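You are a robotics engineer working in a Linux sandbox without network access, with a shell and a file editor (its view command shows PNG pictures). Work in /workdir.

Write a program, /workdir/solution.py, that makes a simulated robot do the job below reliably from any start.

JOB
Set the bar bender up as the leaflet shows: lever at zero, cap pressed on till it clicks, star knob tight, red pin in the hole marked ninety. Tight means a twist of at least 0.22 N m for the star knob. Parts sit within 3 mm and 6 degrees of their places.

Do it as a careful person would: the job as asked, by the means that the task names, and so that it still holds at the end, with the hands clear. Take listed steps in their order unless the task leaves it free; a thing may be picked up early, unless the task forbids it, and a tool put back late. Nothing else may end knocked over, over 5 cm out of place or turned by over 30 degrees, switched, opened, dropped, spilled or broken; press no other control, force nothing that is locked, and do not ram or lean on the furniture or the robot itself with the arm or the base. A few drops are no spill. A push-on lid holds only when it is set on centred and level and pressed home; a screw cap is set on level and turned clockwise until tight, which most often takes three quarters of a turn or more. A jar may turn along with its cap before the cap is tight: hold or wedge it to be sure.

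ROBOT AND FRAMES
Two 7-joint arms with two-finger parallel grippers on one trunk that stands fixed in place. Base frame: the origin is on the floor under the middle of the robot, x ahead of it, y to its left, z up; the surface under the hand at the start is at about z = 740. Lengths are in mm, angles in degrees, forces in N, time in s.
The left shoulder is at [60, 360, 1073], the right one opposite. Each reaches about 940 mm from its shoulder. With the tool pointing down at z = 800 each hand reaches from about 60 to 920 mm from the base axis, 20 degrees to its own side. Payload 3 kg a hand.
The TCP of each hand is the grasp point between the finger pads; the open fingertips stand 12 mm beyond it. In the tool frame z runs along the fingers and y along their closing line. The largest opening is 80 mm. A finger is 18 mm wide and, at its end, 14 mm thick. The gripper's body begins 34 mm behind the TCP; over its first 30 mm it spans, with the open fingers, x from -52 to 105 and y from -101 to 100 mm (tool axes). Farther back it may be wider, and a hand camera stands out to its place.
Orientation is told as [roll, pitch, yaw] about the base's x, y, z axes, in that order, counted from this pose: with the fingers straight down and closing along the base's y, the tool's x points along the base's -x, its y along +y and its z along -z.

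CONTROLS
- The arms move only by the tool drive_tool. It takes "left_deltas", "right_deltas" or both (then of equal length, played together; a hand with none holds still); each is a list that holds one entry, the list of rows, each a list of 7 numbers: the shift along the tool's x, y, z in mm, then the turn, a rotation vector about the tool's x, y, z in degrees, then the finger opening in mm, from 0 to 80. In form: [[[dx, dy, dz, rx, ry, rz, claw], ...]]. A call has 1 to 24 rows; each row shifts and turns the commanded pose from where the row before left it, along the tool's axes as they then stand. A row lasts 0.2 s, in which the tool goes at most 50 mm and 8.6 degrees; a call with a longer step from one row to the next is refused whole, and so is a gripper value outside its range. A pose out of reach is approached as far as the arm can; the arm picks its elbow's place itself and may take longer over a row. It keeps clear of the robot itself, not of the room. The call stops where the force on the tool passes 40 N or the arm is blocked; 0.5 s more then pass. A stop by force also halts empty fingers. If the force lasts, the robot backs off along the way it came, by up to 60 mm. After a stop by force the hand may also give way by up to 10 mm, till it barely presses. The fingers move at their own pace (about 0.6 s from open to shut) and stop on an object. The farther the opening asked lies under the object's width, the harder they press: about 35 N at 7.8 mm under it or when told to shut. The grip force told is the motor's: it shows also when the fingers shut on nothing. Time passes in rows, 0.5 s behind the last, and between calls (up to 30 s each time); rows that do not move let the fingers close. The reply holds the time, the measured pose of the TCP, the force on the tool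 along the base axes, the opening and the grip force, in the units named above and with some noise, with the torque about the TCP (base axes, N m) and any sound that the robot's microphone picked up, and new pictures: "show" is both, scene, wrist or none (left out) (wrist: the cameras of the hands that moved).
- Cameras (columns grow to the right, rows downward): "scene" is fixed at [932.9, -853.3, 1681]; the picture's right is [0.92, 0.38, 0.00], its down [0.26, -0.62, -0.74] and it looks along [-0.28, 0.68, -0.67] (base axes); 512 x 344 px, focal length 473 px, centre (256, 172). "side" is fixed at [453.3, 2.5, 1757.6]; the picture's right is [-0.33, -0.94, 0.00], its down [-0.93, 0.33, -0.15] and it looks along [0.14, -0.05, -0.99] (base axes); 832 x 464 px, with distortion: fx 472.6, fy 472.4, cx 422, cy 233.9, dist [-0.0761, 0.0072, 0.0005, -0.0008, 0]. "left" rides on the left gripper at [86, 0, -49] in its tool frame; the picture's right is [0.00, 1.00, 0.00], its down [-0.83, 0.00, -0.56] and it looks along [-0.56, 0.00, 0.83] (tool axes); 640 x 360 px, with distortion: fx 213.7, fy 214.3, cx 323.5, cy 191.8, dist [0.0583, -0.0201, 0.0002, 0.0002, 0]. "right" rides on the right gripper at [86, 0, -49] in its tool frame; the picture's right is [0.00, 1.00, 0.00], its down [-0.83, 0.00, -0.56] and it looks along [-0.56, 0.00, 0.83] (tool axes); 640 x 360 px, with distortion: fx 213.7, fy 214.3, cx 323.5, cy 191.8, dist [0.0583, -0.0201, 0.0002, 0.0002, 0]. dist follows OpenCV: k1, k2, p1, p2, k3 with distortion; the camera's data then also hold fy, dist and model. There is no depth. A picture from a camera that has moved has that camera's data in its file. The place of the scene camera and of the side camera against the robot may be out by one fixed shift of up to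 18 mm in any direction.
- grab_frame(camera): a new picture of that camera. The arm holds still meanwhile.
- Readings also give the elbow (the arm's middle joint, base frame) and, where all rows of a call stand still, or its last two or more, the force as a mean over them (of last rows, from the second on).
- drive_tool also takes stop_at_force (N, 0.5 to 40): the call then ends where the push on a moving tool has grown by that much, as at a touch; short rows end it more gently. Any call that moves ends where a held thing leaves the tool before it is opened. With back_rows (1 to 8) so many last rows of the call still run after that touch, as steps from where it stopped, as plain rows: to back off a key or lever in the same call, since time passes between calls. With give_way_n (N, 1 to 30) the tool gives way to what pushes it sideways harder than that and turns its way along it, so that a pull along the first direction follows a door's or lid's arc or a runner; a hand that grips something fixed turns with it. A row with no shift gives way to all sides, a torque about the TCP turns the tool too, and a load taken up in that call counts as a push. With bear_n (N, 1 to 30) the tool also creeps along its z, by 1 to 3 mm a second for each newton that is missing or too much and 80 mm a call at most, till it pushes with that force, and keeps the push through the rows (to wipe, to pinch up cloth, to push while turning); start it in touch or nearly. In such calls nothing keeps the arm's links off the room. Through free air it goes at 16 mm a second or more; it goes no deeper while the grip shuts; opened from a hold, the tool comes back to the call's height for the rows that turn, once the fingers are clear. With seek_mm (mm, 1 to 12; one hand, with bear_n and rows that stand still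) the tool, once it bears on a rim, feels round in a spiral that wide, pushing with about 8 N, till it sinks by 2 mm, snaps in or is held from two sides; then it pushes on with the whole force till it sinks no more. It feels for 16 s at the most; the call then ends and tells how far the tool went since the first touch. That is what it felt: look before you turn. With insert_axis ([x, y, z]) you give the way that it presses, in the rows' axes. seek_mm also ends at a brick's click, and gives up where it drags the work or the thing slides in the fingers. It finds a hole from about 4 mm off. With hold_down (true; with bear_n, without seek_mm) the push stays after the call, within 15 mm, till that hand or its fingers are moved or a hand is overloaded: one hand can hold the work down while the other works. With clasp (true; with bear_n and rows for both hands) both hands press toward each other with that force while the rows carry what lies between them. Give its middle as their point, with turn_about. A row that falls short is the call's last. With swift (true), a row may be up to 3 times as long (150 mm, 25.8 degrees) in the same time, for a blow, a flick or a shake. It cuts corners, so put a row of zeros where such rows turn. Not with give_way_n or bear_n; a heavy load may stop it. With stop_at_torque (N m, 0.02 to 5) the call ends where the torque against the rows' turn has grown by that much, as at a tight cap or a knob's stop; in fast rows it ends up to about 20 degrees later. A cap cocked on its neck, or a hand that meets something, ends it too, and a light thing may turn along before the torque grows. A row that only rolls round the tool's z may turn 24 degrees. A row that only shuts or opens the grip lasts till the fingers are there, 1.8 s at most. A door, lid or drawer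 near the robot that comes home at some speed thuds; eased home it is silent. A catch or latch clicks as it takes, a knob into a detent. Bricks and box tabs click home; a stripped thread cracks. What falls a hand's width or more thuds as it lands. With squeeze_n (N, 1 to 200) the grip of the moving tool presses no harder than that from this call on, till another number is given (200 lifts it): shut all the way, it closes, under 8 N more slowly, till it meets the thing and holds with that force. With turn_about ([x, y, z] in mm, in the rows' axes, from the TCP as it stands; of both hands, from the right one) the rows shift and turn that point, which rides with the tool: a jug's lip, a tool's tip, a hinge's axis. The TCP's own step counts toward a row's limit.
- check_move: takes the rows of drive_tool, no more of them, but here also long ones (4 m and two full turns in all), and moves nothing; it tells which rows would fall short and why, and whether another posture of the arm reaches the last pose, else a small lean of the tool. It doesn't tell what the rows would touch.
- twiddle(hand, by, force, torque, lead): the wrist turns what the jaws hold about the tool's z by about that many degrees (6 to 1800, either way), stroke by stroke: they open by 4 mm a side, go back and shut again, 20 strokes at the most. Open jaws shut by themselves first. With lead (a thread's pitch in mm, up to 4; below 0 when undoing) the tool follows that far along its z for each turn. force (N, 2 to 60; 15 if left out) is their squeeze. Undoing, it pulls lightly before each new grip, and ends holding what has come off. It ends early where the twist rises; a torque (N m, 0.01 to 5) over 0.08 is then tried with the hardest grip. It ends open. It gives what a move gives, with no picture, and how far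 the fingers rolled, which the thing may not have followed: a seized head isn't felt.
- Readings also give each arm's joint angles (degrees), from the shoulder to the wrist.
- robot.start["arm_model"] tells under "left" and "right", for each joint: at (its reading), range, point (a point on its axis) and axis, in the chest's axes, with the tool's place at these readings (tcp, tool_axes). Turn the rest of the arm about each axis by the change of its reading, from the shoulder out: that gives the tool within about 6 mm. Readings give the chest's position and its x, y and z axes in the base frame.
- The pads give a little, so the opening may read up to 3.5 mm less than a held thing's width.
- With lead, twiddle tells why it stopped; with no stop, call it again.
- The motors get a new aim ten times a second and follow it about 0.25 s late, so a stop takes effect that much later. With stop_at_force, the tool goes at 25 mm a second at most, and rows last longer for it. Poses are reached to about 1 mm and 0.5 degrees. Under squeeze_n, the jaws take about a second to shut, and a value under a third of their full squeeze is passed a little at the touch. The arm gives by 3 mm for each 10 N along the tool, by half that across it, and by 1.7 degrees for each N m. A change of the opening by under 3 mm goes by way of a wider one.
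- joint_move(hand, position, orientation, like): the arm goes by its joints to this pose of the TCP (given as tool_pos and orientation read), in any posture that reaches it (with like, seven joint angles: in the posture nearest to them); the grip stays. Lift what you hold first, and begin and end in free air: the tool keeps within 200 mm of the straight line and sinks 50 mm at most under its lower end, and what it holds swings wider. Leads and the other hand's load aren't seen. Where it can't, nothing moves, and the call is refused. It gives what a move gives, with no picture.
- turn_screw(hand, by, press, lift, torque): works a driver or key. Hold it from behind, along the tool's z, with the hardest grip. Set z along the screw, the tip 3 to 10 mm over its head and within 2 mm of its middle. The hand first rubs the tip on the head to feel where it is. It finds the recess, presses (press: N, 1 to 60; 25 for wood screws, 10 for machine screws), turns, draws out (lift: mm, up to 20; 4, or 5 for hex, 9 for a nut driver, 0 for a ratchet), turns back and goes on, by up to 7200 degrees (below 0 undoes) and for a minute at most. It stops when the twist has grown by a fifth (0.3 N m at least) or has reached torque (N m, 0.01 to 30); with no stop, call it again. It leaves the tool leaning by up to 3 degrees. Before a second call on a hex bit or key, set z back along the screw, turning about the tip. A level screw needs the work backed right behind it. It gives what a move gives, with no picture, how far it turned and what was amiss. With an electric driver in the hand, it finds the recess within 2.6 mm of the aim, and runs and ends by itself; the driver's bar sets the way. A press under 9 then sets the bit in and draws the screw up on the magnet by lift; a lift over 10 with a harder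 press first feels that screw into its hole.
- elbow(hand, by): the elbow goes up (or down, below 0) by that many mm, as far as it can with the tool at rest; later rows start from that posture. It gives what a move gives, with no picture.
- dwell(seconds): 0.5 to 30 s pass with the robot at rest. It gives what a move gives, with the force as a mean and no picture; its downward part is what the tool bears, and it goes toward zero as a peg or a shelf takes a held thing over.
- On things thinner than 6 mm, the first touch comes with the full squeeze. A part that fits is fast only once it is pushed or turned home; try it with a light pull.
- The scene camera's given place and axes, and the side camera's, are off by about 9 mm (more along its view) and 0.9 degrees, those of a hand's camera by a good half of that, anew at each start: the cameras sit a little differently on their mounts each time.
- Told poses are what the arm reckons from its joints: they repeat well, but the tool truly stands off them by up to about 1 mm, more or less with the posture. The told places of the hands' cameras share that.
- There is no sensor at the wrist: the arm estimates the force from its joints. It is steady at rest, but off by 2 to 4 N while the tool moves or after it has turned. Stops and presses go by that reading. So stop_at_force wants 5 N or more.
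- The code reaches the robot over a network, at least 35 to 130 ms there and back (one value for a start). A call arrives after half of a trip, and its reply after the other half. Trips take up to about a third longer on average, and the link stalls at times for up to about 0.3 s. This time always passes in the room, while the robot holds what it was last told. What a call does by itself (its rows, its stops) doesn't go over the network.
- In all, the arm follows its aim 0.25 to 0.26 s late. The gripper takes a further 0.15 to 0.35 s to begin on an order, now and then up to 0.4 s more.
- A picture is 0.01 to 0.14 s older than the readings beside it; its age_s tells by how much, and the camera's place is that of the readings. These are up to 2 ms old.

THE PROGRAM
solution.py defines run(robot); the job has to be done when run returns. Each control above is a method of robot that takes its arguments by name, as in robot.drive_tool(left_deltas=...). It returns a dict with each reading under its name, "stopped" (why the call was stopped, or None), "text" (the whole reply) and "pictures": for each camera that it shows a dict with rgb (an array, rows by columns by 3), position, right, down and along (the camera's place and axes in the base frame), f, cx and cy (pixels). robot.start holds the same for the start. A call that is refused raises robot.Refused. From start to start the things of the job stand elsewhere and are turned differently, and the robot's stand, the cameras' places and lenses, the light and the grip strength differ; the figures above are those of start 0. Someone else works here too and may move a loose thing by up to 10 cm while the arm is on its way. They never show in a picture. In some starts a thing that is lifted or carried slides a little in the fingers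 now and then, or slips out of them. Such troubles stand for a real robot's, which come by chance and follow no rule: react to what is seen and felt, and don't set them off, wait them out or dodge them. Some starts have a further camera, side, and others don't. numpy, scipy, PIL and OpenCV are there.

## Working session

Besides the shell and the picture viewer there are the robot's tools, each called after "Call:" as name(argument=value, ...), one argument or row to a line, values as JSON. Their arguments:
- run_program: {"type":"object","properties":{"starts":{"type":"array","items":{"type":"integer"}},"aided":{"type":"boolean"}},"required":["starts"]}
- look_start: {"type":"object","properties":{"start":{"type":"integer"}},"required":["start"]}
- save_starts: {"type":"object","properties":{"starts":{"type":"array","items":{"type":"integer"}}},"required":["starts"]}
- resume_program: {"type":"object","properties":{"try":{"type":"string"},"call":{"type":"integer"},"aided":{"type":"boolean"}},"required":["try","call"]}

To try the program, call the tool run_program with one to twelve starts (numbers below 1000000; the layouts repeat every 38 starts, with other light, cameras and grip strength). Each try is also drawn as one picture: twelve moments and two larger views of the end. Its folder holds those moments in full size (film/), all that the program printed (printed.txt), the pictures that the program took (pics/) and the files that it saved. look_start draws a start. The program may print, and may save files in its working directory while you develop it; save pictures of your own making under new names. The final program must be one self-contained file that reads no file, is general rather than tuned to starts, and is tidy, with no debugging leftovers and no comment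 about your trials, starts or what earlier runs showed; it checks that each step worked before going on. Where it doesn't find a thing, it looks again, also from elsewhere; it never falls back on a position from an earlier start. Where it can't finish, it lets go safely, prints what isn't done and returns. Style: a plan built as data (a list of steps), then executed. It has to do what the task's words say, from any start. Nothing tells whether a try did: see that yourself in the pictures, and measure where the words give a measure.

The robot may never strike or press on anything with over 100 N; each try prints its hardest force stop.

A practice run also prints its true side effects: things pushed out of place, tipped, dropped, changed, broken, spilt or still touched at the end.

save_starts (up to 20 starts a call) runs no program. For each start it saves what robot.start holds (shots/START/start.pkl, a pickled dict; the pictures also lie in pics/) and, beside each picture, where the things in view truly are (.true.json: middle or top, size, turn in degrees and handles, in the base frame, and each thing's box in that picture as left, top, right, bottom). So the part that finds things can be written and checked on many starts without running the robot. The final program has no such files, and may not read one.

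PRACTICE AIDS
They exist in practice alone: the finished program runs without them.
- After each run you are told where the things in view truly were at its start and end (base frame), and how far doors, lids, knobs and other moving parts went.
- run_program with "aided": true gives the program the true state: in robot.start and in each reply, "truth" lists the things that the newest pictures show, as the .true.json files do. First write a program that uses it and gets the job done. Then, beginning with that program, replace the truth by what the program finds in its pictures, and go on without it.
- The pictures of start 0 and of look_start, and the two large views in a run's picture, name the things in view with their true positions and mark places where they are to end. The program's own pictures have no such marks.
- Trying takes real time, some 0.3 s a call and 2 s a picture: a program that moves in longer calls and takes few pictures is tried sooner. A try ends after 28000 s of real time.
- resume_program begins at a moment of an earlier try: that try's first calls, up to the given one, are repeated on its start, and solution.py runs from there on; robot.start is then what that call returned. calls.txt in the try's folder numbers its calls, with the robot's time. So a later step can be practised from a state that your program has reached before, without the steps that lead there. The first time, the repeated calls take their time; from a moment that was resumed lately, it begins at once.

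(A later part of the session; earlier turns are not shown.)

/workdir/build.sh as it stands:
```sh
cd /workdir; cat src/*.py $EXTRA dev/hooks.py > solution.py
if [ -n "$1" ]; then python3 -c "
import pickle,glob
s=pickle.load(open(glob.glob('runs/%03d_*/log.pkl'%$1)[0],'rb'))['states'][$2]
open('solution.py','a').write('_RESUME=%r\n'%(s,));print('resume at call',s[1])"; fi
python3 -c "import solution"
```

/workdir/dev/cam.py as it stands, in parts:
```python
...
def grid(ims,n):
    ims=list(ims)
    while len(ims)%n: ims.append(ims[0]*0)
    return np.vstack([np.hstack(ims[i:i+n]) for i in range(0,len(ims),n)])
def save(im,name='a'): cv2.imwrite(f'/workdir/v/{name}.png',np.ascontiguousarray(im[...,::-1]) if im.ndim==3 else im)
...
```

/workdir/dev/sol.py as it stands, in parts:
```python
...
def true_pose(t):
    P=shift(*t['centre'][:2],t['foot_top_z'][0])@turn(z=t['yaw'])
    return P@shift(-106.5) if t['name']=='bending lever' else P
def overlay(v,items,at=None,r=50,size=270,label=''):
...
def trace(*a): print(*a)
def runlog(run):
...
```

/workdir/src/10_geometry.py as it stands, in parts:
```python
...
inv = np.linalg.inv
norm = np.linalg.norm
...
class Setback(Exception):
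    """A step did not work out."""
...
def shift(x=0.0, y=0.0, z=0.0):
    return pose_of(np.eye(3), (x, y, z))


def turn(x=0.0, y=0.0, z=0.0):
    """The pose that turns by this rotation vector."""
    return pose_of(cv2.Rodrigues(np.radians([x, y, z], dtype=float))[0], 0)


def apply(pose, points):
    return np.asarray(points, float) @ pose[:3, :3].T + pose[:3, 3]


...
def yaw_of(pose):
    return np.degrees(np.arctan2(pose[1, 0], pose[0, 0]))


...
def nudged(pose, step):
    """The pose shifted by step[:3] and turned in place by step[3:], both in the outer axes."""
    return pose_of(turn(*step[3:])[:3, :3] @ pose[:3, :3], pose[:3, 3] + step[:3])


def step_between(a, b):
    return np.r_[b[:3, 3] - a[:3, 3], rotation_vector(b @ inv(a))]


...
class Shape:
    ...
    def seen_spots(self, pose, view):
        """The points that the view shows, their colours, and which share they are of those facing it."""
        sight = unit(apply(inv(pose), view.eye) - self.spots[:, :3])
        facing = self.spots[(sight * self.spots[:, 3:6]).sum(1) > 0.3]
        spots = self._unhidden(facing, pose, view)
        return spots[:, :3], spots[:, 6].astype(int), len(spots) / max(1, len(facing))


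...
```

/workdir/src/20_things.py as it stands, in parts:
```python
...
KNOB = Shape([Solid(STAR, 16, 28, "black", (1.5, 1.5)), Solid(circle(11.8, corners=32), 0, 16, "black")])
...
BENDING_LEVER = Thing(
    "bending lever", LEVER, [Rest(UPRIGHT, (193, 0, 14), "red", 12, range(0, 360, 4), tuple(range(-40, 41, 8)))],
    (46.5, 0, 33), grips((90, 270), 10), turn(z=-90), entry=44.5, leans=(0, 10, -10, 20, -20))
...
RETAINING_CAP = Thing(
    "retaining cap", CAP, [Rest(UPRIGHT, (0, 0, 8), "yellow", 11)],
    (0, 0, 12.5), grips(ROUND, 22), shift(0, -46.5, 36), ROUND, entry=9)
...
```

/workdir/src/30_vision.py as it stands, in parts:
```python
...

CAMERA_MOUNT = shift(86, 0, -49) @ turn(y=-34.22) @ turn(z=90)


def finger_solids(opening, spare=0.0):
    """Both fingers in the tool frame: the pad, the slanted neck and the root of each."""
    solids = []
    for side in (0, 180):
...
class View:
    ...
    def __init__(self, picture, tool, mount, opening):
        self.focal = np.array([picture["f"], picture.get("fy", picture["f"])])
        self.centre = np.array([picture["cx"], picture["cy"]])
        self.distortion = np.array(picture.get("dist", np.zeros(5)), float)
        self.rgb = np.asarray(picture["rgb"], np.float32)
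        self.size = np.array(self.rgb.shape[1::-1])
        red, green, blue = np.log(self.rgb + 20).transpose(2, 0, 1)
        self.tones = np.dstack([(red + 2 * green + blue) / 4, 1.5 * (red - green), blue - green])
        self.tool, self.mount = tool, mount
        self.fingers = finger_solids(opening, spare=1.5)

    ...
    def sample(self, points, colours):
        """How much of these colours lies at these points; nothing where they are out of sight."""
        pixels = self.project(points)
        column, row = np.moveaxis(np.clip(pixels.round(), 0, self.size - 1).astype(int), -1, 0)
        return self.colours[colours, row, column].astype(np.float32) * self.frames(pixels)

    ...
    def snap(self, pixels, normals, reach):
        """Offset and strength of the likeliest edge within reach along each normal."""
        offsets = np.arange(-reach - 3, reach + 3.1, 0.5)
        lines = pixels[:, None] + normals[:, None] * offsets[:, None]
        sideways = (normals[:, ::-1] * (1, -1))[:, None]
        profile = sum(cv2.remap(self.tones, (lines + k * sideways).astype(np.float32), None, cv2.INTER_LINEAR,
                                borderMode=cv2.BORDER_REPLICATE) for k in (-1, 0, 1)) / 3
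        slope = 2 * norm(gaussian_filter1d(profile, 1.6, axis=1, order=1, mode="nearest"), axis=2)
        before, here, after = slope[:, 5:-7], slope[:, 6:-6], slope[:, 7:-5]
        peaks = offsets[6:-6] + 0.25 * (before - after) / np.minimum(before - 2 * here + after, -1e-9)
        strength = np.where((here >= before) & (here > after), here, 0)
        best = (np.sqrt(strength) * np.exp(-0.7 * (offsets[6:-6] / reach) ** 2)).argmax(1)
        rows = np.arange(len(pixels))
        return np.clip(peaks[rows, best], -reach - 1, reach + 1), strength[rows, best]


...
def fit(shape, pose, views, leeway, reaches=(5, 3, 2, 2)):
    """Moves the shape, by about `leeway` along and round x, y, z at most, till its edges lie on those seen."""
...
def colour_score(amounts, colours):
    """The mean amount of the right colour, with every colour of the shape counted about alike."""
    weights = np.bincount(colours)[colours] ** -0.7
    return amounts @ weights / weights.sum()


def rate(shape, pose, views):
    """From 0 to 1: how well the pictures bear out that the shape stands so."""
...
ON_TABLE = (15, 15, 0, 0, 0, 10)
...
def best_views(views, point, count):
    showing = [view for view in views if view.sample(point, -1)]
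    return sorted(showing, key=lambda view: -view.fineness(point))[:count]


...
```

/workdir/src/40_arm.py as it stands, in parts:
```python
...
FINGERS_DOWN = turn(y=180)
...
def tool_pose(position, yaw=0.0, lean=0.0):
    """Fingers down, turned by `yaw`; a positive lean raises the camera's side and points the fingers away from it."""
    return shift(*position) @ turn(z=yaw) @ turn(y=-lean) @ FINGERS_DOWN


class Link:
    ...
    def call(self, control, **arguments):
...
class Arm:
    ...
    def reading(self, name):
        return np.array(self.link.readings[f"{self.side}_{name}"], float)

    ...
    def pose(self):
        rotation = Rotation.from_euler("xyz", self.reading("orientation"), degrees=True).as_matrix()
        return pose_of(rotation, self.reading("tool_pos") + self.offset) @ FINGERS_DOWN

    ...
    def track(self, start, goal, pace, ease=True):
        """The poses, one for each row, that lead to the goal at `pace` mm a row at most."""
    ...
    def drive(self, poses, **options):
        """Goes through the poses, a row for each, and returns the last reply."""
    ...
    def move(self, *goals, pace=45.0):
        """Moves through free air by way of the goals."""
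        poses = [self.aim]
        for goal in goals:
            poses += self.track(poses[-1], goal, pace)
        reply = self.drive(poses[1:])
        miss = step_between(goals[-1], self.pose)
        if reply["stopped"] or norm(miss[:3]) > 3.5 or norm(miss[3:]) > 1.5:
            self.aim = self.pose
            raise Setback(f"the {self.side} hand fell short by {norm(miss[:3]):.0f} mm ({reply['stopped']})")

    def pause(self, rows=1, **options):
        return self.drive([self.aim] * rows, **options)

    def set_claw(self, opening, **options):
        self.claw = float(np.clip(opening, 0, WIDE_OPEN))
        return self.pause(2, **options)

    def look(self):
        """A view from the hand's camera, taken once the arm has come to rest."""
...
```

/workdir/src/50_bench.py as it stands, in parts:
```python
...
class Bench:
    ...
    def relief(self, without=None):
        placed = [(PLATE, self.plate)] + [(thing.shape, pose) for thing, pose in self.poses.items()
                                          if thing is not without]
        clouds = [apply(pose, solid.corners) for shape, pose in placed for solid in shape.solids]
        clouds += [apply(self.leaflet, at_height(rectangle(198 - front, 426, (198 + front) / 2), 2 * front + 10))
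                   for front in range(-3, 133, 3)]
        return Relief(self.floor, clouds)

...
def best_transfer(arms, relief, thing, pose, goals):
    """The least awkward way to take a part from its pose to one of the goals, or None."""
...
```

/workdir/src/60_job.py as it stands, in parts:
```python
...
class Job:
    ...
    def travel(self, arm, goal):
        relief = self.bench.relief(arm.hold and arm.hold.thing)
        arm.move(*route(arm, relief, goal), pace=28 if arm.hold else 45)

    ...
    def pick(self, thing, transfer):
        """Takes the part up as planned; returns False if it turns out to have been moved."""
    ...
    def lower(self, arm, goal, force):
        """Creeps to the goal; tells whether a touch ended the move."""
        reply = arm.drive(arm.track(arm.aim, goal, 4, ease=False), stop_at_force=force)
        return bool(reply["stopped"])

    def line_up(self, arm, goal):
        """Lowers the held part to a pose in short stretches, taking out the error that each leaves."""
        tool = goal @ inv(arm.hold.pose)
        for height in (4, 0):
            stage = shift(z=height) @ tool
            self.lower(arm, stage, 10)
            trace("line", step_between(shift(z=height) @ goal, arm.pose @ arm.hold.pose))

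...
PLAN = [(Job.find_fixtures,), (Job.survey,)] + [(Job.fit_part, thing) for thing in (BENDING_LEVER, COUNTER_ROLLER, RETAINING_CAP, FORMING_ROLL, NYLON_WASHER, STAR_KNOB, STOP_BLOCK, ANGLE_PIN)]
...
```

```bash
cd /workdir; python3 - <<'E'
p='src/30_vision.py';s=open(p).read()
s=s.replace("""        red, green, blue = np.log(self.rgb + 20).transpose(2, 0, 1)
        self.tones = np.dstack([(red + 2 * green + blue) / 4, 1.5 * (red - green), blue - green])
""","""        self.light = (self.rgb + 20) ** GAMMA
""")
s=s.replace("cv2.remap(self.tones,","cv2.remap(self.light,")
s=s.replace("""borderMode=cv2.BORDER_REPLICATE) for k in (-1, 0, 1)) / 3
        slope = 2 * norm(gaussian_filter1d(profile, 1.6,""","""borderMode=cv2.BORDER_REPLICATE) for k in (-1, 0, 1))
        contrasts = profile / profile.mean(1, keepdims=True) / GAMMA @ CONTRASTS.T
        slope = 2 * norm(gaussian_filter1d(contrasts, 1.6,""")
s=s.replace("""turn(z=90)


def finger_solids""","""turn(z=90)
GAMMA = 1.8
CONTRASTS = np.array([(0.25, 0.5, 0.25), (1.5, -1.5, 0), (0, -1, 1)])  # brightness, red and blue against green


def finger_solids""")
open(p,'w').write(s)
p='src/40_arm.py';s=open(p).read()
s=s.replace("""> 3.5 or norm(miss[3:]) > 1.5:
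            self.aim = self.pose
            raise Setback(f"the {self.side} hand fell short by {norm(miss[:3]):.0f} mm ({reply['stopped']})")
""","""> 9 or norm(miss[3:]) > 2.5:
            self.aim = self.pose
            raise Setback(f"the {self.side} hand fell short by {norm(miss[:3]):.0f} mm ({reply['stopped']})")
        self.aim = nudged(self.aim, miss * (1 if norm(miss) > 2 else 0.6))
""")
open(p,'w').write(s)
p='src/60_job.py';s=open(p).read()
s=s.replace("""        for height in (4, 0):
            stage = shift(z=height) @ tool
            self.lower(arm, stage, 10)
""","""        for height in (12, 6, 0):
            stage = shift(z=height) @ tool
            arm.move(stage, pace=3)
""")
open(p,'w').write(s)
E
sh build.sh 9 5
```

```text
resume at call 144
```

Call:
resume_program(
  try="009_start3",
  call=144,
  aided=true,
)

```text
start 3: the program ran to its end; ended at 481 s after 146 calls; force stops 0; side effects: none; picture: runs/010_start3/film.png
truly, at the start (base frame, mm): bending lever middle [602.0, -209.0, 762.0], turned 14.0 degrees; counter roller middle [516.0, -82.0, 753.0], turned -50.0 degrees; forming roll middle [466.0, 290.0, 753.0], turned -134.0 degrees; nylon washer middle [594.0, 322.0, 744.0], turned 59.0 degrees; stop block middle [794.0, -319.0, 758.0], turned -15.0 degrees; angle pin middle [828.0, -263.0, 768.0], turned 100.0 degrees; retaining cap middle [591.0, 193.0, 747.0], turned 25.0 degrees; star knob middle [699.0, 241.0, 754.0], turned -171.0 degrees; pin block middle [705.0, -320.0, 755.0], turned -90.0 degrees
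truly, at the end (base frame, mm): bending lever middle [654.0, -77.0, 778.0], turned -91.0 degrees; counter roller middle [654.0, -18.0, 779.0], turned -19.0 degrees; forming roll middle [655.0, 30.0, 779.0], turned 161.0 degrees; nylon washer middle [655.0, 30.0, 796.0], turned 28.0 degrees; stop block middle [597.0, -13.0, 774.0], turned -90.0 degrees; angle pin middle [722.0, 50.0, 768.0], turned 43.0 degrees; retaining cap middle [655.0, -17.0, 801.0], turned 43.0 degrees; star knob middle [655.0, 30.0, 819.0], turned 179.0 degrees; leaflet middle [915.0, -12.0, 873.0], turned -94.0 degrees; pin block middle [705.0, -320.0, 755.0], turned -90.0 degrees
, 0.13, -0.13] 58.50
385s c223 v19   truth held [655.0, 30.0, 819.0] 179.00 tilt 0 err(tool) [1.53 0.03 -0.20]
399s c231 v21 seated star knob 0.78 [-0.25 0.09 3.44 0 0 -1.06]
399s c231 v21 == step 8
399s c231 v21 plan stop block right 2.67 <794.5 -319.2 770.1 yaw 76.9 lean 0 v> 46 <597.2 -13.0 786.1 yaw -0.0 lean 0 v>
410s c235 v22 near stop block 0.78 <794.1 -318.2 740.1 yaw 165.2> [-0.43 1.04 0 0 0 -1.69]
414s c239 v23 near stop block 0.83 <793.9 -318.4 740.1 yaw 165.2> [-0.13 -0.20 0 0 0 -0.05]
417s c241 v23 grip 27.70 20.9 [0.33 0.31 0.29 -0.19 0.05 -0.08]
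418s c243 v24   truth held [794.0, -319.0, 758.0] -15.00 tilt 0 err(tool) [0.59 -0.19 0.09]
418s c243 v24 hold 0.66 [-0.24 0.07 30.19] [-0.51 -0.17 -0.11 0 0 0.03] free [-0.45 -0.16 -0.15 0 0.01 0] 27.70
426s c247 v25   truth held [598.0, -13.0, 820.0] -90.00 tilt 0 err(tool) [1.22 -0.45 -0.21]
426s c247 v25 hold 0.75 [-0.08 0.04 30.27] [0.16 -0.03 0.08 0 0 0.19] free [-0.14 0.01 0.15 0 -0.31 0] 28.10
428s c248 v25 line [-0.16 0.77 -0.17 0.20 0.10 -0.04]
429s c249 v25 line [-0.46 -0.43 -0.47 0.20 0.10 -0.14]
430s c250 v25 line [-0.06 0.27 0.13 0.20 0.10 -0.04]
432s c251 v25 down [0.24 0.56 -0.17 -0.20 -0.10 -0.14]
433s c253 v26   truth held [597.0, -13.0, 774.0] -90.00 tilt 0 err(tool) [0.37 -0.56 -0.09]
442s c261 v28 seated stop block 0.87 [-0.04 0.02 -0.32 0 0 0.36]
442s c261 v28 == step 9
442s c261 v28 plan angle pin right 8.50 <827.1 -263.7 786.9 yaw 46.9 lean 20 v> 40 <721.2 51.0 786.9 yaw -10.0 lean 20 v>
449s c265 v29 near angle pin 0.77 <827.2 -263.8 740.1 yaw -3.1> [-0.51 -0.76 0 0 0 0]
453s c269 v30 near angle pin 0.80 <827.6 -263.9 740.1 yaw -3.1> [0.39 -0.10 0 0 0 0]
457s c271 v30 grip 20.90 20.7 [-0.46 -0.26 -0.22 0.02 -0.27 -0.04]
458s c273 v31   truth held [828.0, -263.0, 768.0] 100.00 tilt 0 err(tool) [-0.79 0.29 0.38]
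458s c273 v31 hold 0.57 [14.29 0.51 44.19] [-0.36 0.52 -0.06 0 0 0] free [4.25 0.35 -1.55 0 6.47 0] 20.90
465s c277 v32   truth held [723.0, 50.0, 809.0] 43.00 tilt 0 err(tool) [0.09 -1.05 -0.06]
465s c277 v32 hold 0.59 [14.29 0.04 44.45] [0 -0.48 0.25 0 0 0] free [-1.50 -0.55 1.04 0 -0.73 0] 20.90
467s c278 v32 line [0.10 -0.21 0.05 0.17 -0.13 -0.46]
468s c279 v32 line [0.44 0 0.04 0.03 0.20 -0.03]
470s c280 v32 line [0.14 0.60 0.24 0.03 0.20 -0.03]
472s c281 v32 down [-0.17 -0.21 0.04 0.03 0.20 -0.13]
472s c283 v33   truth held [722.0, 50.0, 768.0] 43.00 tilt 0 err(tool) [0.12 -0.62 0.09]
480s c290 v35 seated angle pin 0.59 [-0.28 -0.21 0.06 0 0 2.58]
real 360 cpu 15
```

```bash
cd /workdir; head -c -1900 runs/010*/printed.txt; head -3 runs/009*/calls.txt;  tail -1 runs/009*/calls.txt
```

```text
0s c144 v-1 == step 5
0s c144 v-1 plan forming roll left 1.71 <466.6 289.9 760.1 yaw -14.9 lean 0 v> 68 <655.4 30.1 786.1 yaw -80.0 lean -0 v>
222s c148 v0 near forming roll 0.76 <467.3 289.8 740.1 yaw 5.1> [0.64 -0.16 0 0 0 0]
226s c152 v1 near forming roll 0.77 <467.3 289.7 740.1 yaw 5.1> [0.07 -0.08 0 0 0 0]
230s c154 v1 grip 49.80 21.5 [0.08 -0.23 0.04 0.04 -0.22 -0.20]
231s c156 v2   truth held [466.0, 290.0, 753.0] -134.00 tilt 0 err(tool) [1.38 -0.05 0.08]
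231s c156 v2 hold 0.82 [0.02 0.15 19.74] [-0.18 -0.02 -0.29 0 0 0] free [-0.04 0 -0.38 0 -0.08 0] 49.80
238s c159 v3   truth held [655.0, 30.0, 836.0] 161.00 tilt 0 err(tool) [0.73 0.10 0.78]
238s c159 v3 hold 0.82 [0.39 0.19 19.60] [0.37 0.04 -0.14 0 0 0] free [0.45 0.04 -0.19 0 -0.02 0] 49.80
240s c160 v3 line [-0.54 -0.26 -0.36 0.12 -0.08 -0.10]
241s c161 v3 line [-0.14 -0.46 0.34 0.12 -0.08 -0.10]
243s c162 v3 line [0.16 0.04 0.04 0.12 -0.08 -0.20]
245s c163 v3 down [0.50 -0.47 0.53 -0.21 0.06 0.30]
246s c165 v4   truth held [655.0, 30.0, 779.0] 161.00 tilt 0 err(tool) [0.46 -0.81 0.52]
256s c172 v6 seated forming roll 0.45 [0.17 0.14 0.15 0 0 -0.44]
256s c172 v6 == step 6
256s c172 v6 plan nylon washer left 2.21 <594.4 321.4 754.9 yaw -9.0 lean 0 v> 50 <655.4 30.1 806.9 yaw -40.0 lean 0 v>
260s c175 v7 near nylon washer 0.71 <594.2 321.4 740.1 yaw 1.0> [-0.16 0.04 0 0 0 0]
264s c179 v8 near nylon washer 0.45 <594.5 321.5 740.1 yaw 1.0> [0.28 0.06 0 0 0 0]
268s c181 v8 grip 31.20 20.5 [-0.07 -0.03 0.34 -0.08 0.11 0.10]
269s c183 v9   truth held [594.0, 322.0, 744.0] 59.00 tilt 0 err(tool) [0.57 0.43 0.59]
269s c183 v9 hold 0.30 [-1.04 0.19 15.26] [-0.95 0.13 0.12 0 0 0] free [-1.79 0.13 0.65 0 -0.58 0] 31.20
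275s c186 v10   truth held [655.0, 31.0, 829.0] 28.00 tilt 0 err(tool) [1.02 0.46 -0.44]
275s c186 v10 hold 0.67 [-1.13 0.12 15.28] [-0.09 -0.07 0.02 0 0 0] free [0.27 -0.05 -0.17 0 0.59 0] 31.20
277s c187 v10 line [0.13 -0.02 0.55 0.27 0.17 -0.30]
278s c188 v10 line [0.53 -0.35 0.06 -0.23 0.19 0.20]
280s c189 v10 line [0.36 1.02 -0.04 0.38 -0.32 0.20]
281s c190 v10 down [0.33 -0.46 -0.25 0.13 0.15 -0.40]
282s c192 v11   truth held [655.0, 31.0, 796.0] 28.00 tilt 0 err(tool) [1.41 0.58 0.35]
289s c199 v13 seated nylon washer 0.74 [-0.01 0.07 -0.12 0 0 0.93]
289s c199 v13 == step 7
289s c199 v13 plan star knob left 1.30 <699.0 241.0 765.1 yaw -21.0 lean 0 v> 58 <655.4 30.1 826.1 yaw -30.0 lean 0 v>
293s c202 v14 near star knob 0.72 <698.4 240.8 740.1 yaw -171.2> [-0.61 -0.19 0 0 0 -0.16]
297s c206 v15 near star knob 0.69 <698.6 240.7 740.1 yaw -171.0> [0.22 -0.09 0 0 0 0.16]
301s c208 v15 grip 38.40 20.9 [-0.19 0.44 -0.08 0 0 -0.30]
302s c210 v16   truth held [699.0, 241.0, 754.0] -171.00 tilt 0 err(tool) [-0.26 0.40 0.10]
302s c210 v16 hold 0.69 [-1.13 0.12 25.08] [-0.79 0.45 0.16 0 0 0.01] free [-0.83 0.47 0.21 0 0.14 0] 38.40
308s c213 v17   truth held [654.0, 30.0, 853.0] 180.00 tilt 0 err(tool) [0.40 -0.21 -0.66]
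308s c213 v17 hold 0.80 [-1.35 0.14 25.22] [-0.22 0.03 0.13 0 0 0.43] free [0.02 0.05 0.04 0 0.47 0] 38.40
309s c214 v17 line [-0.85 0.18 0.21 -0.04 0.14 -0.05]
311s c215 v17 line [0.26 0.30 0.12 0.02 -0.36 -0.05]
312s c216 v17 line [0.05 -0.22 -0.79 -0.04 0.14 -0.05]
313s c217 v17   * drive_tool {'stop_at_force': 8} row 4 (left hand): touch {} [0.9, 1.0, 0.2] [-0.25, 0.14, 0.0] 38.40
313s c217 v17 down [0.25 -0.12 7.31 -0.04 0.14 -0.05]
319s c218 v17   * drive_tool {'bear_n': 10, 'seek_mm': 3} row 3 (left hand): it sank and bears again, or is held from two sides {'the left tool went since the first touch': [0.0, 0.0, 0.0]} [-0.2, 0.7, 0.7] [-0.21, 0.11, -0.09] 38.40
319s c218 v17 seek [0.40 -0.11 7.32 -0.24 -0.21 -0.15]
320s c220 v18   truth held [655.0, 30.0, 822.0] -180.00 tilt 0 err(tool) [0.58 -0.41 0.41]
384s c221 v18   * twiddle {'hand': 'left', 'by': 1080, 'force': 20, 'torque': 0.35, 'lead': 1.25}  {'fingers rolled': 1080.0, 'strokes': 7} [1.3, -5.0, 2.0] [0.48, 0.13, -0.13] 58.50
385s c223 v19   truth held [655.0, 30.0, 819.0] 179.00 tilt 0 err(tool) [1.53 0.03 -0.20]
399s c231 v21 seated star knob 0.78 [-0.25 0.09 3.44 0 0 -1.06]
399s c231 v21 == step 8
399s c231 v21 plan stop block right 2.67 <794.5 -319.2 770.1 yaw 76.9 lean 0 v> 46 <597.2 -13.0 786.1 yaw -0.0 lean 0 v>
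410s c235 v22 near stop block 0.78 <794.1 -318.2 740.1 yaw 165.2> [-0.43 1.04 0 0 0 -1.69]
414s c239 v23 near stop block 0.83 <793.9 -318.4 740.1 yaw 165.2> [-0.13 -0.20 0 0 0 -0.05]
417s c241 v23 grip 27.70 20.9 [0.33 0.31 0.29 -0.19 0.05 -0.08]
418s c243 v24   truth held [794.01 12.2 s drive_tool
2 14.8 s drive_tool
3 15.7 s drive_tool
168 266.9 s drive_tool
```

View /workdir/runs/010_start3/film.png

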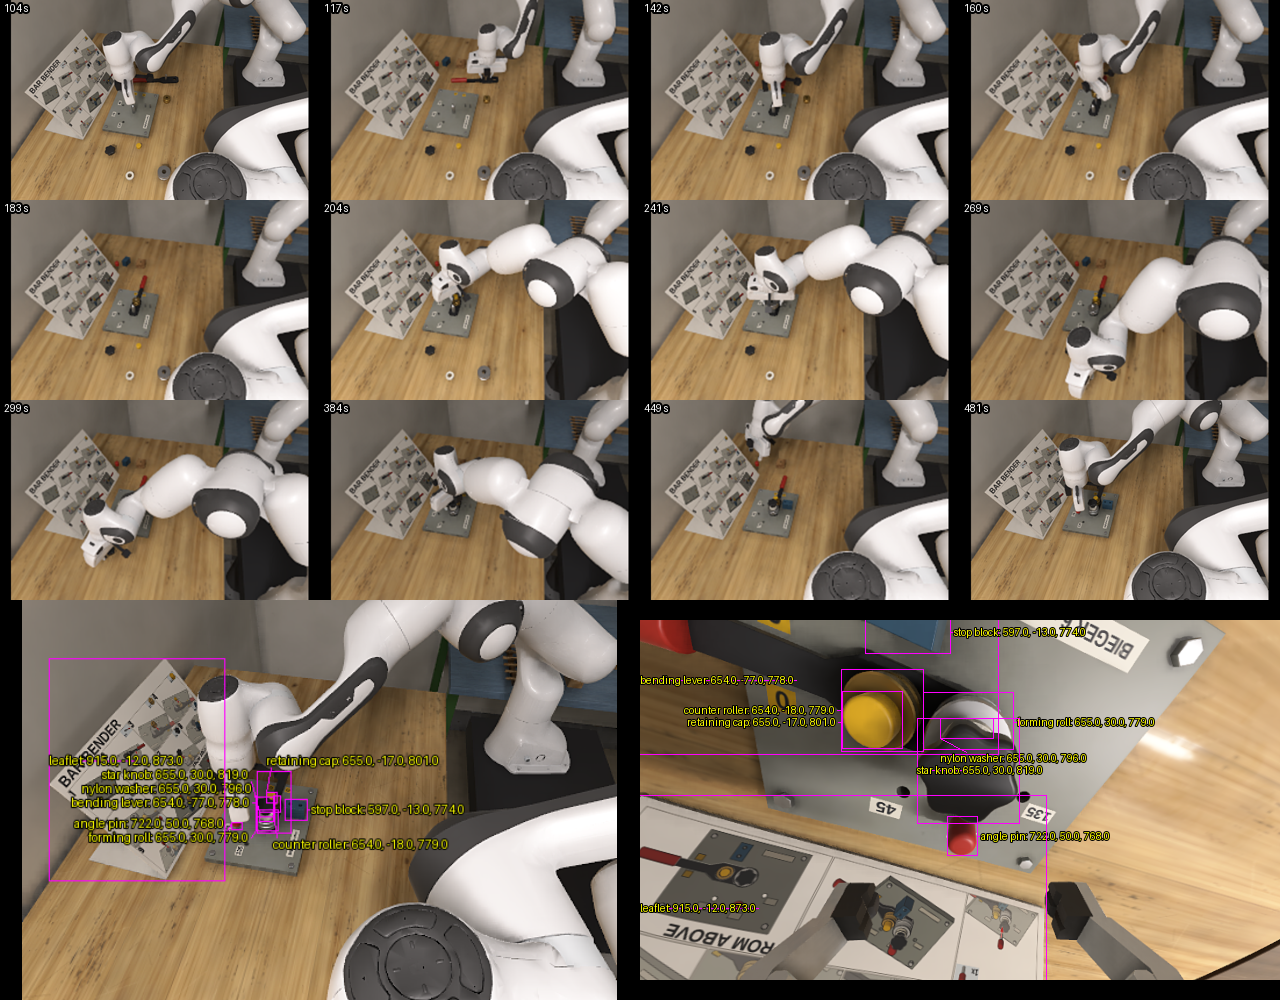

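```bash
cd /workdir; cat > dev/x1.py <<'E'

def _x(self):
    arm=self.arms[0]; arm.aim,arm.claw=arm.pose,arm.opening
    trace(arm.pose,arm.reading('joint angles'))
    for tq in (0.35,0.35):
        r=self.link.call("twiddle", hand=arm.side, by=1500, force=20, torque=tq, lead=1.25); print(r['text'][:1500])
        arm.aim,arm.claw=arm.pose,arm.opening
        v=arm.look(); trace(arm.pose,[(t['name'],t['centre'],t['yaw']) for t in _S['truth'] if t['name'] in ('star knob','bending lever','nylon washer')])
PLAN[7:]=[(_x,)]
E
EXTRA=dev/x1.py sh build.sh 10 7
```

```text
resume at call 199
```

Call:
resume_program(
  try="010_start3",
  call=222,
  aided=true,
)

```text
start 3: the program ran to its end; ended at 475 s after 6 calls; force stops 0; side effects: none; picture: runs/011_start3/film.png
truly, at the start (base frame, mm): bending lever middle [602.0, -209.0, 762.0], turned 14.0 degrees; counter roller middle [516.0, -82.0, 753.0], turned -50.0 degrees; forming roll middle [466.0, 290.0, 753.0], turned -134.0 degrees; nylon washer middle [594.0, 322.0, 744.0], turned 59.0 degrees; stop block middle [794.0, -319.0, 758.0], turned -15.0 degrees; angle pin middle [828.0, -263.0, 768.0], turned 100.0 degrees; retaining cap middle [591.0, 193.0, 747.0], turned 25.0 degrees; star knob middle [699.0, 241.0, 754.0], turned -171.0 degrees; pin block middle [705.0, -320.0, 755.0], turned -90.0 degrees
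truly, at the end (base frame, mm): bending lever middle [654.0, -77.0, 778.0], turned -91.0 degrees; counter roller middle [654.0, -18.0, 779.0], turned -19.0 degrees; forming roll middle [655.0, 30.0, 779.0], turned 161.0 degrees; nylon washer middle [655.0, 30.0, 796.0], turned 28.0 degrees; stop block middle [794.0, -319.0, 758.0], turned -15.0 degrees; angle pin middle [828.0, -263.0, 768.0], turned 100.0 degrees; retaining cap middle [655.0, -17.0, 801.0], turned 43.0 degrees; star knob middle [655.0, 30.0, 815.0], turned 158.0 degrees; leaflet middle [915.0, -12.0, 873.0], turned -94.0 degrees; pin block middle [705.0, -320.0, 755.0], turned -90.0 degrees
0 -161.10]
449s c200 v-1   * twiddle {'hand': 'left', 'by': 1500, 'force': 20, 'torque': 0.35, 'lead': 1.25}  {'fingers rolled': 930.0, 'strokes': 6} [1.8, -4.9, 2.3] [0.34, 0.17, -0.12] 58.50
clock: 448.6
left_tool_pos: [655.7, 30.1, 826.9]
left_orientation: [0.0, -0.5, 120.0]
left_ft_force: [1.8, -4.9, 2.3]
left_mean force: [1.99, -4.69, 1.95]
left_torque: [0.34, 0.17, -0.12]
left_gripper_width: 58.5
left_gripper_force: 0.1
left_joint angles: [-5.6, 51.5, 41.8, 93.0, -41.4, 52.6, -188.0]
left_elbow: [349.0, 333.0, 1221.9]
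right_tool_pos: [388.4, -530.8, 1069.9]
right_orientation: [0.1, 0.0, -0.1]
right_ft_force: [0.4, 0.2, -1.9]
right_mean force: [0.28, 0.26, -2.08]
right_torque: [-0.1, -0.01, -0.19]
right_gripper_width: 79.4
right_gripper_force: 0.1
right_joint angles: [-17.6, -32.0, -9.2, 149.7, -5.5, 62.1, -22.7]
right_elbow: [-38.0, -343.2, 1384.1]
chest position: [-0.1, -0.0, 1073.1]
chest axes: [[1.0, 0.0, 0.0], [0.0, 1.0, 0.0], [0.0, 0.0, 1.0]]
fingers rolled: 930.0
strokes: 6
450s c202 v0 <655.5 30.1 827.2 yaw 120.0 lean 1 v> [('bending lever', [654.0, -77.0, 778.0], -91.0), ('nylon washer', [655.0, 30.0, 796.0], 28.0), ('star knob', [655.0, 30.0, 815.0], -31.0)]
474s c203 v0   * twiddle {'hand': 'left', 'by': 1500, 'force': 20, 'torque': 0.35, 'lead': 1.25} the twist at the wrist rose to the torque asked for {'fingers rolled': 141.0, 'strokes': 3} [1.6, -5.0, 4.3] [0.53, 0.07, -0.27] 58.50
clock: 474.3
left_tool_pos: [655.9, 30.0, 827.2]
left_orientation: [-0.9, -0.8, -171.3]
left_ft_force: [1.6, -5.0, 4.3]
left_mean force: [2.08, -4.99, 4.3]
left_torque: [0.53, 0.07, -0.27]
left_gripper_width: 58.5
left_gripper_force: 0.0
left_joint angles: [2.9, 46.9, 30.9, 93.2, -29.9, 49.7, -125.3]
left_elbow: [336.9, 303.8, 1236.9]
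right_tool_pos: [388.3, -530.8, 1069.9]
right_orientation: [0.1, 0.0, -0.1]
right_ft_force: [-0.7, 0.6, -0.4]
right_mean force: [-0.7, 0.59, -0.57]
right_torque: [0.0, -0.17, -0.13]
right_gripper_width: 79.4
right_gripper_force: 0.1
right_joint angles: [-17.6, -32.0, -9.2, 149.7, -5.5, 62.1, -22.7]
right_elbow: [-38.0, -343.2, 1384.1]
chest position: [-0.1, -0.0, 1073.1]
chest axes: [[1.0, 0.0, 0.0], [0.0, 1.0, 0.0], [0.0, 0.0, 1.0]]
fingers rolled: 141.0
strokes: 3
stopped: the twist at the wrist rose to the torque asked for
475s c205 v1 <655.7 30.0 827.4 yaw -171.3 lean 1 v> [('bending lever', [654.0, -77.0, 778.0], -91.0), ('nylon washer', [655.0, 30.0, 796.0], 28.0), ('star knob', [655.0, 30.0, 815.0], 158.0)]
real 105 cpu 1
```

```bash
cd /workdir; head -c -1900 runs/011*/printed.txt
```

```text
0s c199 v-1 == step 7
0s c199 v-1 <655.2 30.1 830.2 yaw 149.8 lean 1 v> [-1.70 48.60 36.60 93.50 -35.50 50.70 -161.10]
449s c200 v-1   * twiddle {'hand': 'left', 'by': 1500, 'force': 20, 'torque': 0.35, 'lead': 1.25}  {'fingers rolled': 930.0, 'strokes': 6} [1.8, -4.9, 2.3] [0.34, 0.17, -0.12] 58.50
clock: 448.6
left_tool_pos: [655.7, 30.1, 826.9]
left_orientation: [0.0, -0.5, 120.0]
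left_ft_force: [1.8, -4.9, 2.3]
left_mean force: [1.99, -4.69, 1.95]
left_torque: [0.34, 0.17, -0.12]
left_gripper_width: 58.5
left_gripper_force: 0.1
left_joint angles: [-5.6, 51.5, 41.8, 93.0, -41.4, 52.6, -188.0]
left_elbow: [349.0, 333.0, 1221.9]
right_tool_pos: [388.4, -530.8, 1069.9]
right_orientation: [0.1, 0.0, 
```

```bash
cd /workdir; tail -2 runs/011*/calls.txt; cat > dev/x1.py <<'E'

def _x(self):
    arm=self.arms[0]; arm.pause(); arm.aim,arm.claw=arm.pose,arm.opening
    def kn():
        self.link.call('grab_frame',camera='left'); return [(t['centre'][2],t['yaw']) for t in _S['truth'] if t['name'] in ('star knob','bending lever')]
    arm.move(tool_pose((655.4,30.1,826.5),-172+24),pace=3)
    for k in range(4):
        arm.drive([arm.aim@turn(z=3),arm.aim@turn(z=6)]); trace('free',arm.pose,arm.reading('torque'))
    arm.set_claw(0); trace('shut',arm.pose,arm.reading('torque'),arm.opening,kn())
    for k in range(22):
        d=1 if k<6 else 4
        arm.drive([arm.aim@turn(z=d/2),arm.aim@turn(z=d)]); trace('turn',yaw_of(arm.pose@FINGERS_DOWN),arm.reading('torque')[2],arm.opening,kn() if k%3==2 else '')
    arm.set_claw(58)
PLAN[7:]=[(_x,)]
E
sed -i 's/arm=self.arms\[0\]; arm.pause();/arm=self.arms[0]; arm.claw=58.5; arm.pause();/' dev/x1.py
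EXTRA=dev/x1.py sh build.sh 10 7
```

```text
227 475.1 s drive_tool
228 475.3 s grab_frame
resume at call 199
```

Call:
resume_program(
  try="011_start3",
  call=227,
  aided=true,
)

```text
start 3: the program ran to its end; ended at 510 s after 38 calls; force stops 0; side effects: none; picture: runs/012_start3/film.png
truly, at the start (base frame, mm): bending lever middle [602.0, -209.0, 762.0], turned 14.0 degrees; counter roller middle [516.0, -82.0, 753.0], turned -50.0 degrees; forming roll middle [466.0, 290.0, 753.0], turned -134.0 degrees; nylon washer middle [594.0, 322.0, 744.0], turned 59.0 degrees; stop block middle [794.0, -319.0, 758.0], turned -15.0 degrees; angle pin middle [828.0, -263.0, 768.0], turned 100.0 degrees; retaining cap middle [591.0, 193.0, 747.0], turned 25.0 degrees; star knob middle [699.0, 241.0, 754.0], turned -171.0 degrees; pin block middle [705.0, -320.0, 755.0], turned -90.0 degrees
truly, at the end (base frame, mm): bending lever middle [654.0, -77.0, 779.0], turned -91.0 degrees; counter roller middle [654.0, -18.0, 779.0], turned -19.0 degrees; forming roll middle [655.0, 30.0, 779.0], turned 161.0 degrees; nylon washer middle [655.0, 30.0, 796.0], turned 28.0 degrees; stop block middle [794.0, -319.0, 758.0], turned -15.0 degrees; angle pin middle [828.0, -263.0, 768.0], turned 100.0 degrees; retaining cap middle [655.0, -17.0, 801.0], turned 43.0 degrees; star knob middle [655.0, 30.0, 815.0], turned 153.0 degrees; leaflet middle [915.0, -12.0, 873.0], turned -94.0 degrees; pin block middle [705.0, -320.0, 755.0], turned -90.0 degrees
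0s c199 v-1 == step 7
479s c202 v-1 free <655.1 30.6 826.7 yaw -154.0 lean -0 v> [0.46 0.33 -0.23]
480s c203 v-1 free <655.0 29.8 826.2 yaw -160.1 lean 0 v> [0.55 -0.07 -0.08]
481s c204 v-1 free <655.2 30.3 826.2 yaw -166.1 lean 0 v> [0.56 0.14 -0.15]
482s c205 v-1 free <655.1 29.8 826.3 yaw -172.1 lean 0 v> [0.60 0.31 -0.20]
484s c207 v-1 shut <655.0 30.3 826.3 yaw -172.1 lean 0 v> [0.62 0.15 -0.04] 38.40 [(778.0, -91.0), (815.0, 158.0)]
485s c208 v-1 turn -172.30 -0.06 38.40 
486s c209 v-1 turn -173.30 0.18 38.40 
487s c211 v-1 turn -174.20 0.22 38.40 [(779.0, -91.0), (815.0, 157.0)]
488s c212 v-1 turn -175.10 0.27 38.40 
489s c213 v-1 turn -176.10 0.27 38.40 
490s c215 v-1 turn -177.30 0.20 38.40 [(779.0, -91.0), (815.0, 157.0)]
492s c216 v-1 turn 178.70 0.33 38.80 
492s c217 v-1 turn 174.90 0.25 38.40 
494s c219 v-1 turn 170.60 0.14 38.40 [(779.0, -91.0), (815.0, 156.0)]
495s c220 v-1 turn 166.70 0.12 38.40 
496s c221 v-1 turn 162.80 0.28 38.40 
497s c223 v-1 turn 158.90 0.26 38.40 [(779.0, -91.0), (815.0, 156.0)]
498s c224 v-1 turn 154.80 0.25 38.40 
499s c225 v-1 turn 150.70 0.22 38.40 
500s c227 v-1 turn 146.70 0.18 38.40 [(779.0, -91.0), (815.0, 155.0)]
501s c228 v-1 turn 142.80 0.11 38.40 
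502s c229 v-1 turn 138.80 0.29 38.40 
504s c231 v-1 turn 135.00 0.27 38.40 [(779.0, -91.0), (815.0, 154.0)]
505s c232 v-1 turn 130.80 0.12 38.40 
506s c233 v-1 turn 126.80 0.19 38.40 
507s c235 v-1 turn 122.90 0.24 38.40 [(779.0, -91.0), (815.0, 154.0)]
508s c236 v-1 turn 118.80 0.25 38.40 
real 63 cpu 1
```

```bash
cd /workdir; cat > dev/x1.py <<'E'

def _x(self):
    arm=self.arms[0]; arm.claw=58.5; arm.pause(); arm.aim,arm.claw=arm.pose,arm.opening
    def kn():
        self.link.call('grab_frame',camera='left'); return [(t['centre'][2],t['yaw']) for t in _S['truth'] if t['name'] in ('star knob',)]
    arm.drive([arm.aim@turn(z=-20*k) for k in range(1,12)])
    arm.move(tool_pose((655.4,30.1,826.5),yaw_of(arm.pose@FINGERS_DOWN)),pace=3)
    arm.set_claw(0); trace('shut',arm.pose,arm.reading('torque'),arm.opening,kn())
    for k in range(34):
        d=20 if k<4 else 4
        arm.drive([arm.aim@turn(z=d/2),arm.aim@turn(z=d)]); print(round(yaw_of(arm.pose@FINGERS_DOWN)),arm.reading('torque')[2],kn() if k%3==0 else '')
    arm.set_claw(58)
PLAN[7:]=[(_x,)]
E
EXTRA=dev/x1.py sh build.sh 10 7
```

```text
resume at call 199
```

Call:
resume_program(
  try="011_start3",
  call=224,
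  aided=true,
)

```text
start 3: the program ran to its end; ended at 495 s after 52 calls; force stops 0; side effects: none; picture: runs/013_start3/film.png
truly, at the start (base frame, mm): bending lever middle [602.0, -209.0, 762.0], turned 14.0 degrees; counter roller middle [516.0, -82.0, 753.0], turned -50.0 degrees; forming roll middle [466.0, 290.0, 753.0], turned -134.0 degrees; nylon washer middle [594.0, 322.0, 744.0], turned 59.0 degrees; stop block middle [794.0, -319.0, 758.0], turned -15.0 degrees; angle pin middle [828.0, -263.0, 768.0], turned 100.0 degrees; retaining cap middle [591.0, 193.0, 747.0], turned 25.0 degrees; star knob middle [699.0, 241.0, 754.0], turned -171.0 degrees; pin block middle [705.0, -320.0, 755.0], turned -90.0 degrees
truly, at the end (base frame, mm): bending lever middle [654.0, -77.0, 778.0], turned -91.0 degrees; counter roller middle [654.0, -18.0, 779.0], turned -19.0 degrees; forming roll middle [655.0, 30.0, 779.0], turned 161.0 degrees; nylon washer middle [655.0, 30.0, 796.0], turned 28.0 degrees; stop block middle [794.0, -319.0, 758.0], turned -15.0 degrees; angle pin middle [828.0, -263.0, 768.0], turned 100.0 degrees; retaining cap middle [655.0, -17.0, 801.0], turned 43.0 degrees; star knob middle [655.0, 30.0, 815.0], turned 157.0 degrees; leaflet middle [915.0, -12.0, 873.0], turned -94.0 degrees; pin block middle [705.0, -320.0, 755.0], turned -90.0 degrees
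0s c199 v-1 == step 7
456s c204 v-1 shut <655.4 30.0 825.8 yaw -19.4 lean 0 v> [-0.19 -0.07 -0.03] 38.40 [(815.0, -31.0)]
-40 -0.15 [(815.0, -51.0)]
-60 -0.19 
-80 -0.18 
-100 -0.22 [(815.0, -111.0)]
-104 -0.18 
-108 -0.16 
-111 -0.21 [(815.0, -123.0)]
-115 -0.16 
-120 -0.07 
-124 -0.16 [(815.0, -135.0)]
-128 -0.15 
-132 -0.18 
-136 -0.14 [(815.0, -147.0)]
-140 -0.13 
-143 -0.23 
-148 -0.26 [(815.0, -159.0)]
-151 -0.23 
-156 -0.09 
-159 -0.16 [(815.0, -171.0)]
-164 -0.17 
-167 -0.12 
-171 0.07 [(815.0, 178.0)]
-175 0.07 
-179 0.1 
177 0.11 [(815.0, 166.0)]
173 0.36 
169 0.26 
165 0.25 [(815.0, 160.0)]
161 0.35 
157 0.23 
153 0.08 [(815.0, 157.0)]
149 0.23 
145 0.2 
141 0.25 [(815.0, 157.0)]
real 85 cpu 1
```

```bash
cd /workdir; cat > dev/x1.py <<'E'

def _x(self):
    bench=self.bench; thing=RETAINING_CAP; seat = bench.poses[BENDING_LEVER] @ inv(BENDING_LEVER.seat) @ thing.seat
    tr=best_transfer(self.arms,bench.relief(thing),thing,bench.poses[thing],[seat @ turn(z=yaw) for yaw in thing.alike]); arm=tr.arm; goal=tr.goal
    assert self.pick(thing,tr)
    def kn():
        self.link.call('grab_frame',camera='left'); return [(t['centre'],t['foot_top_z']) for t in _S['truth'] if t['name'] in ('retaining cap','counter roller')]
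    def ft(l): trace(l,arm.reading('ft_force'),arm.opening,step_between(goal,arm.pose@arm.hold.pose)[:3],kn())
    self.travel(arm,shift(z=thing.entry+24)@goal@inv(arm.hold.pose))
    self.line_up(arm, shift(z=thing.entry + 2) @ goal); ft('over')
    for z in (7,4,2,0.5,-1,-2.5,-4,-5.5,-7,1.5,3,5,7,1):
        arm.drive(arm.track(arm.aim,shift(z=z)@goal@inv(arm.hold.pose),0.7)); ft(z)
    arm.set_claw(30); ft('open')
PLAN[4:]=[(_x,)]
E
EXTRA=dev/x1.py sh build.sh 9 4
```

```text
resume at call 115
```

Call:
resume_program(
  try="009_start3",
  call=115,
  aided=true,
)

```text
start 3: the program ran to its end; ended at 234 s after 48 calls; force stops 0; side effects: none; picture: runs/014_start3/film.png
truly, at the start (base frame, mm): bending lever middle [602.0, -209.0, 762.0], turned 14.0 degrees; counter roller middle [516.0, -82.0, 753.0], turned -50.0 degrees; forming roll middle [466.0, 290.0, 753.0], turned -134.0 degrees; nylon washer middle [594.0, 322.0, 744.0], turned 59.0 degrees; stop block middle [794.0, -319.0, 758.0], turned -15.0 degrees; angle pin middle [828.0, -263.0, 768.0], turned 100.0 degrees; retaining cap middle [591.0, 193.0, 747.0], turned 25.0 degrees; star knob middle [699.0, 241.0, 754.0], turned -171.0 degrees; pin block middle [705.0, -320.0, 755.0], turned -90.0 degrees
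truly, at the end (base frame, mm): bending lever middle [653.0, -76.0, 778.0], turned -91.0 degrees; counter roller middle [654.0, -17.0, 779.0], turned -19.0 degrees; forming roll middle [466.0, 290.0, 753.0], turned -134.0 degrees; nylon washer middle [594.0, 322.0, 744.0], turned 59.0 degrees; stop block middle [794.0, -319.0, 758.0], turned -15.0 degrees; angle pin middle [828.0, -263.0, 768.0], turned 100.0 degrees; retaining cap middle [654.0, -17.0, 801.0], turned 41.0 degrees; star knob middle [699.0, 241.0, 754.0], turned -171.0 degrees; leaflet middle [915.0, -12.0, 873.0], turned -94.0 degrees; pin block middle [705.0, -320.0, 755.0], turned -90.0 degrees
 0.71 -0.07 -0.08 -0.38]
205s c133 v2 over [0.20 -0.10 0.20] 21.30 [-0.48 -0.03 11.71] [([654.0, -18.0, 779.0], [766.0, 792.0]), ([654.0, -16.0, 811.0], [803.0, 819.0])]
208s c135 v2 7 [1.30 -1.00 -0.80] 21.30 [-0.08 -0.14 6.91] [([654.0, -18.0, 779.0], [766.0, 792.0]), ([654.0, -17.0, 806.0], [799.0, 814.0])]
210s c137 v2 4 [1.20 -1.40 -0.10] 21.30 [-0.38 -0.54 4.91] [([654.0, -18.0, 779.0], [766.0, 792.0]), ([654.0, -17.0, 804.0], [797.0, 812.0])]
211s c139 v2 2 [0.60 -0.10 -2.50] 21.30 [-0.38 -0.64 2.61] [([654.0, -18.0, 779.0], [766.0, 792.0]), ([654.0, -17.0, 802.0], [794.0, 810.0])]
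213s c141 v2 0.50 [1.90 -0.30 -0.10] 21.30 [-0.18 -0.74 1.61] [([654.0, -18.0, 779.0], [766.0, 792.0]), ([654.0, -17.0, 801.0], [793.0, 808.0])]
214s c143 v2 -1 [1.00 0 2.40] 21.30 [-0.08 -0.74 1.51] [([654.0, -18.0, 779.0], [766.0, 792.0]), ([654.0, -17.0, 801.0], [793.0, 808.0])]
216s c145 v2 -2.50 [1.50 -0.90 4.00] 21.30 [0.04 -0.65 1.50] [([654.0, -18.0, 779.0], [766.0, 792.0]), ([654.0, -17.0, 801.0], [793.0, 808.0])]
217s c147 v2 -4 [0.20 0.20 7.20] 21.30 [0.46 -0.97 1.50] [([654.0, -18.0, 779.0], [766.0, 792.0]), ([655.0, -17.0, 801.0], [793.0, 808.0])]
218s c148 v2   * drive_tool {}  {'heard': 'snap'} [-2.6, 0.2, 8.1] [0.06, 0.07, -0.08] 21.30
218s c149 v2 -5.50 [-2.60 0.20 8.10] 21.30 [0.51 -0.70 0.50] [([654.0, -17.0, 779.0], [766.0, 792.0]), ([654.0, -17.0, 800.0], [792.0, 807.0])]
220s c151 v2 -7 [-2.90 0.90 12.00] 21.30 [0.55 -0.69 0.50] [([654.0, -17.0, 779.0], [766.0, 792.0]), ([654.0, -17.0, 800.0], [792.0, 807.0])]
224s c153 v2 1.50 [0.10 -0.60 -6.00] 21.30 [0.20 -0.18 0.61] [([654.0, -17.0, 779.0], [766.0, 792.0]), ([654.0, -17.0, 800.0], [793.0, 808.0])]
225s c155 v2 3 [0.10 -1.30 -7.50] 21.30 [-0.39 -0.72 2.11] [([654.0, -17.0, 781.0], [767.0, 794.0]), ([654.0, -17.0, 801.0], [794.0, 809.0])]
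227s c156 v2   * drive_tool {}  {'heard': 'pop'} [-1.1, 1.7, -2.0] [-0.1, -0.09, -0.01] 21.30
227s c157 v2 5 [-1.10 1.70 -2.00] 21.30 [-0.30 0.12 6.01] [([654.0, -17.0, 779.0], [766.0, 792.0]), ([654.0, -16.0, 805.0], [797.0, 813.0])]
229s c159 v2 7 [-1.70 1.30 -2.20] 21.30 [0 -0.18 8.11] [([654.0, -17.0, 779.0], [766.0, 792.0]), ([654.0, -16.0, 808.0], [800.0, 815.0])]
232s c161 v2 1 [-0.40 1.80 -0.90] 21.30 [-0.10 0.02 2.21] [([654.0, -17.0, 779.0], [766.0, 792.0]), ([654.0, -16.0, 802.0], [794.0, 809.0])]
233s c163 v2 open [-0.20 1.50 -1.20] 30.00 [-0.10 0.02 2.31] [([654.0, -17.0, 779.0], [766.0, 792.0]), ([654.0, -17.0, 801.0], [793.0, 808.0])]
real 79 cpu 3
```

```bash
cd /workdir; head -c -1900 runs/014*/printed.txt | tail -n +8
```

```text
204s c131 v2 line [-0.68 0.06 -0.59 -0.06 -0.08 0.12]
205s c132 v2 line [-0.48 -0.03 0.71 -0.07 -0.08 -0.38]
205s c133 v2 over [0.20 -0.10 0.20] 21.30 [-0.48 -0.03 11.71] [([654.0, -18.0, 779.0], [766.0, 792.0]), ([654.0, -16.0, 811.0], [803.0, 819.0])]
208s c135 v2 7 [1.30 -1.00 -0.80] 21.30 [-0.08 -0.14 6.91] [([654.0, -18.0, 779.0], [766.0, 792.0]), ([654.0, -17.0, 806.0], [799.0, 814.0])]
210s c137 v2 4 [1.20 -1.40 -0.10] 21.30 [-0.38 -0.54 4.91] [([654.0, -18.0, 779.0], [766.0, 792.0]), ([654.0, -17.0, 804.0], [797.0, 812.0])]
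211s c139 v2 2 [0.60 -0.10 -2.50] 21.30 [-0.38 -0.64 2.61] [([654.0, -18.0, 779.0], [766.0, 792.0]), ([654.0, -17.0, 802.0], [794.0, 810.0])]
213s
```

```bash
cd /workdir/dev; cat > t11.py <<'E'
from sol import *
L=runlog(6)
views=[L['V'](i) for i in range(18)]
t=L['views'][4]['truth']['star knob'];P=true_pose(t);ims=[]
for v in best_views(views,P[:3,3]+20*Z,8):
    sp,c,sh=KNOB.seen_spots(P,v)
    if not len(sp): continue
    q=fit(KNOB,P,[v],ON_TABLE)
    ims.append(overlay(v,[(KNOB,q)],at=P[:3,3]+14*Z,r=40,size=200,label=f"{views.index(v)} {rate(KNOB,P,[v]):.2f} {rate(KNOB,q,[v]):.2f} c{colour_score(v.sample(apply(P,sp),c),c):.2f} s{sh:.1f}"))
save(grid(ims,8))
E
python3 t11.py
```

```text
(no output)
```

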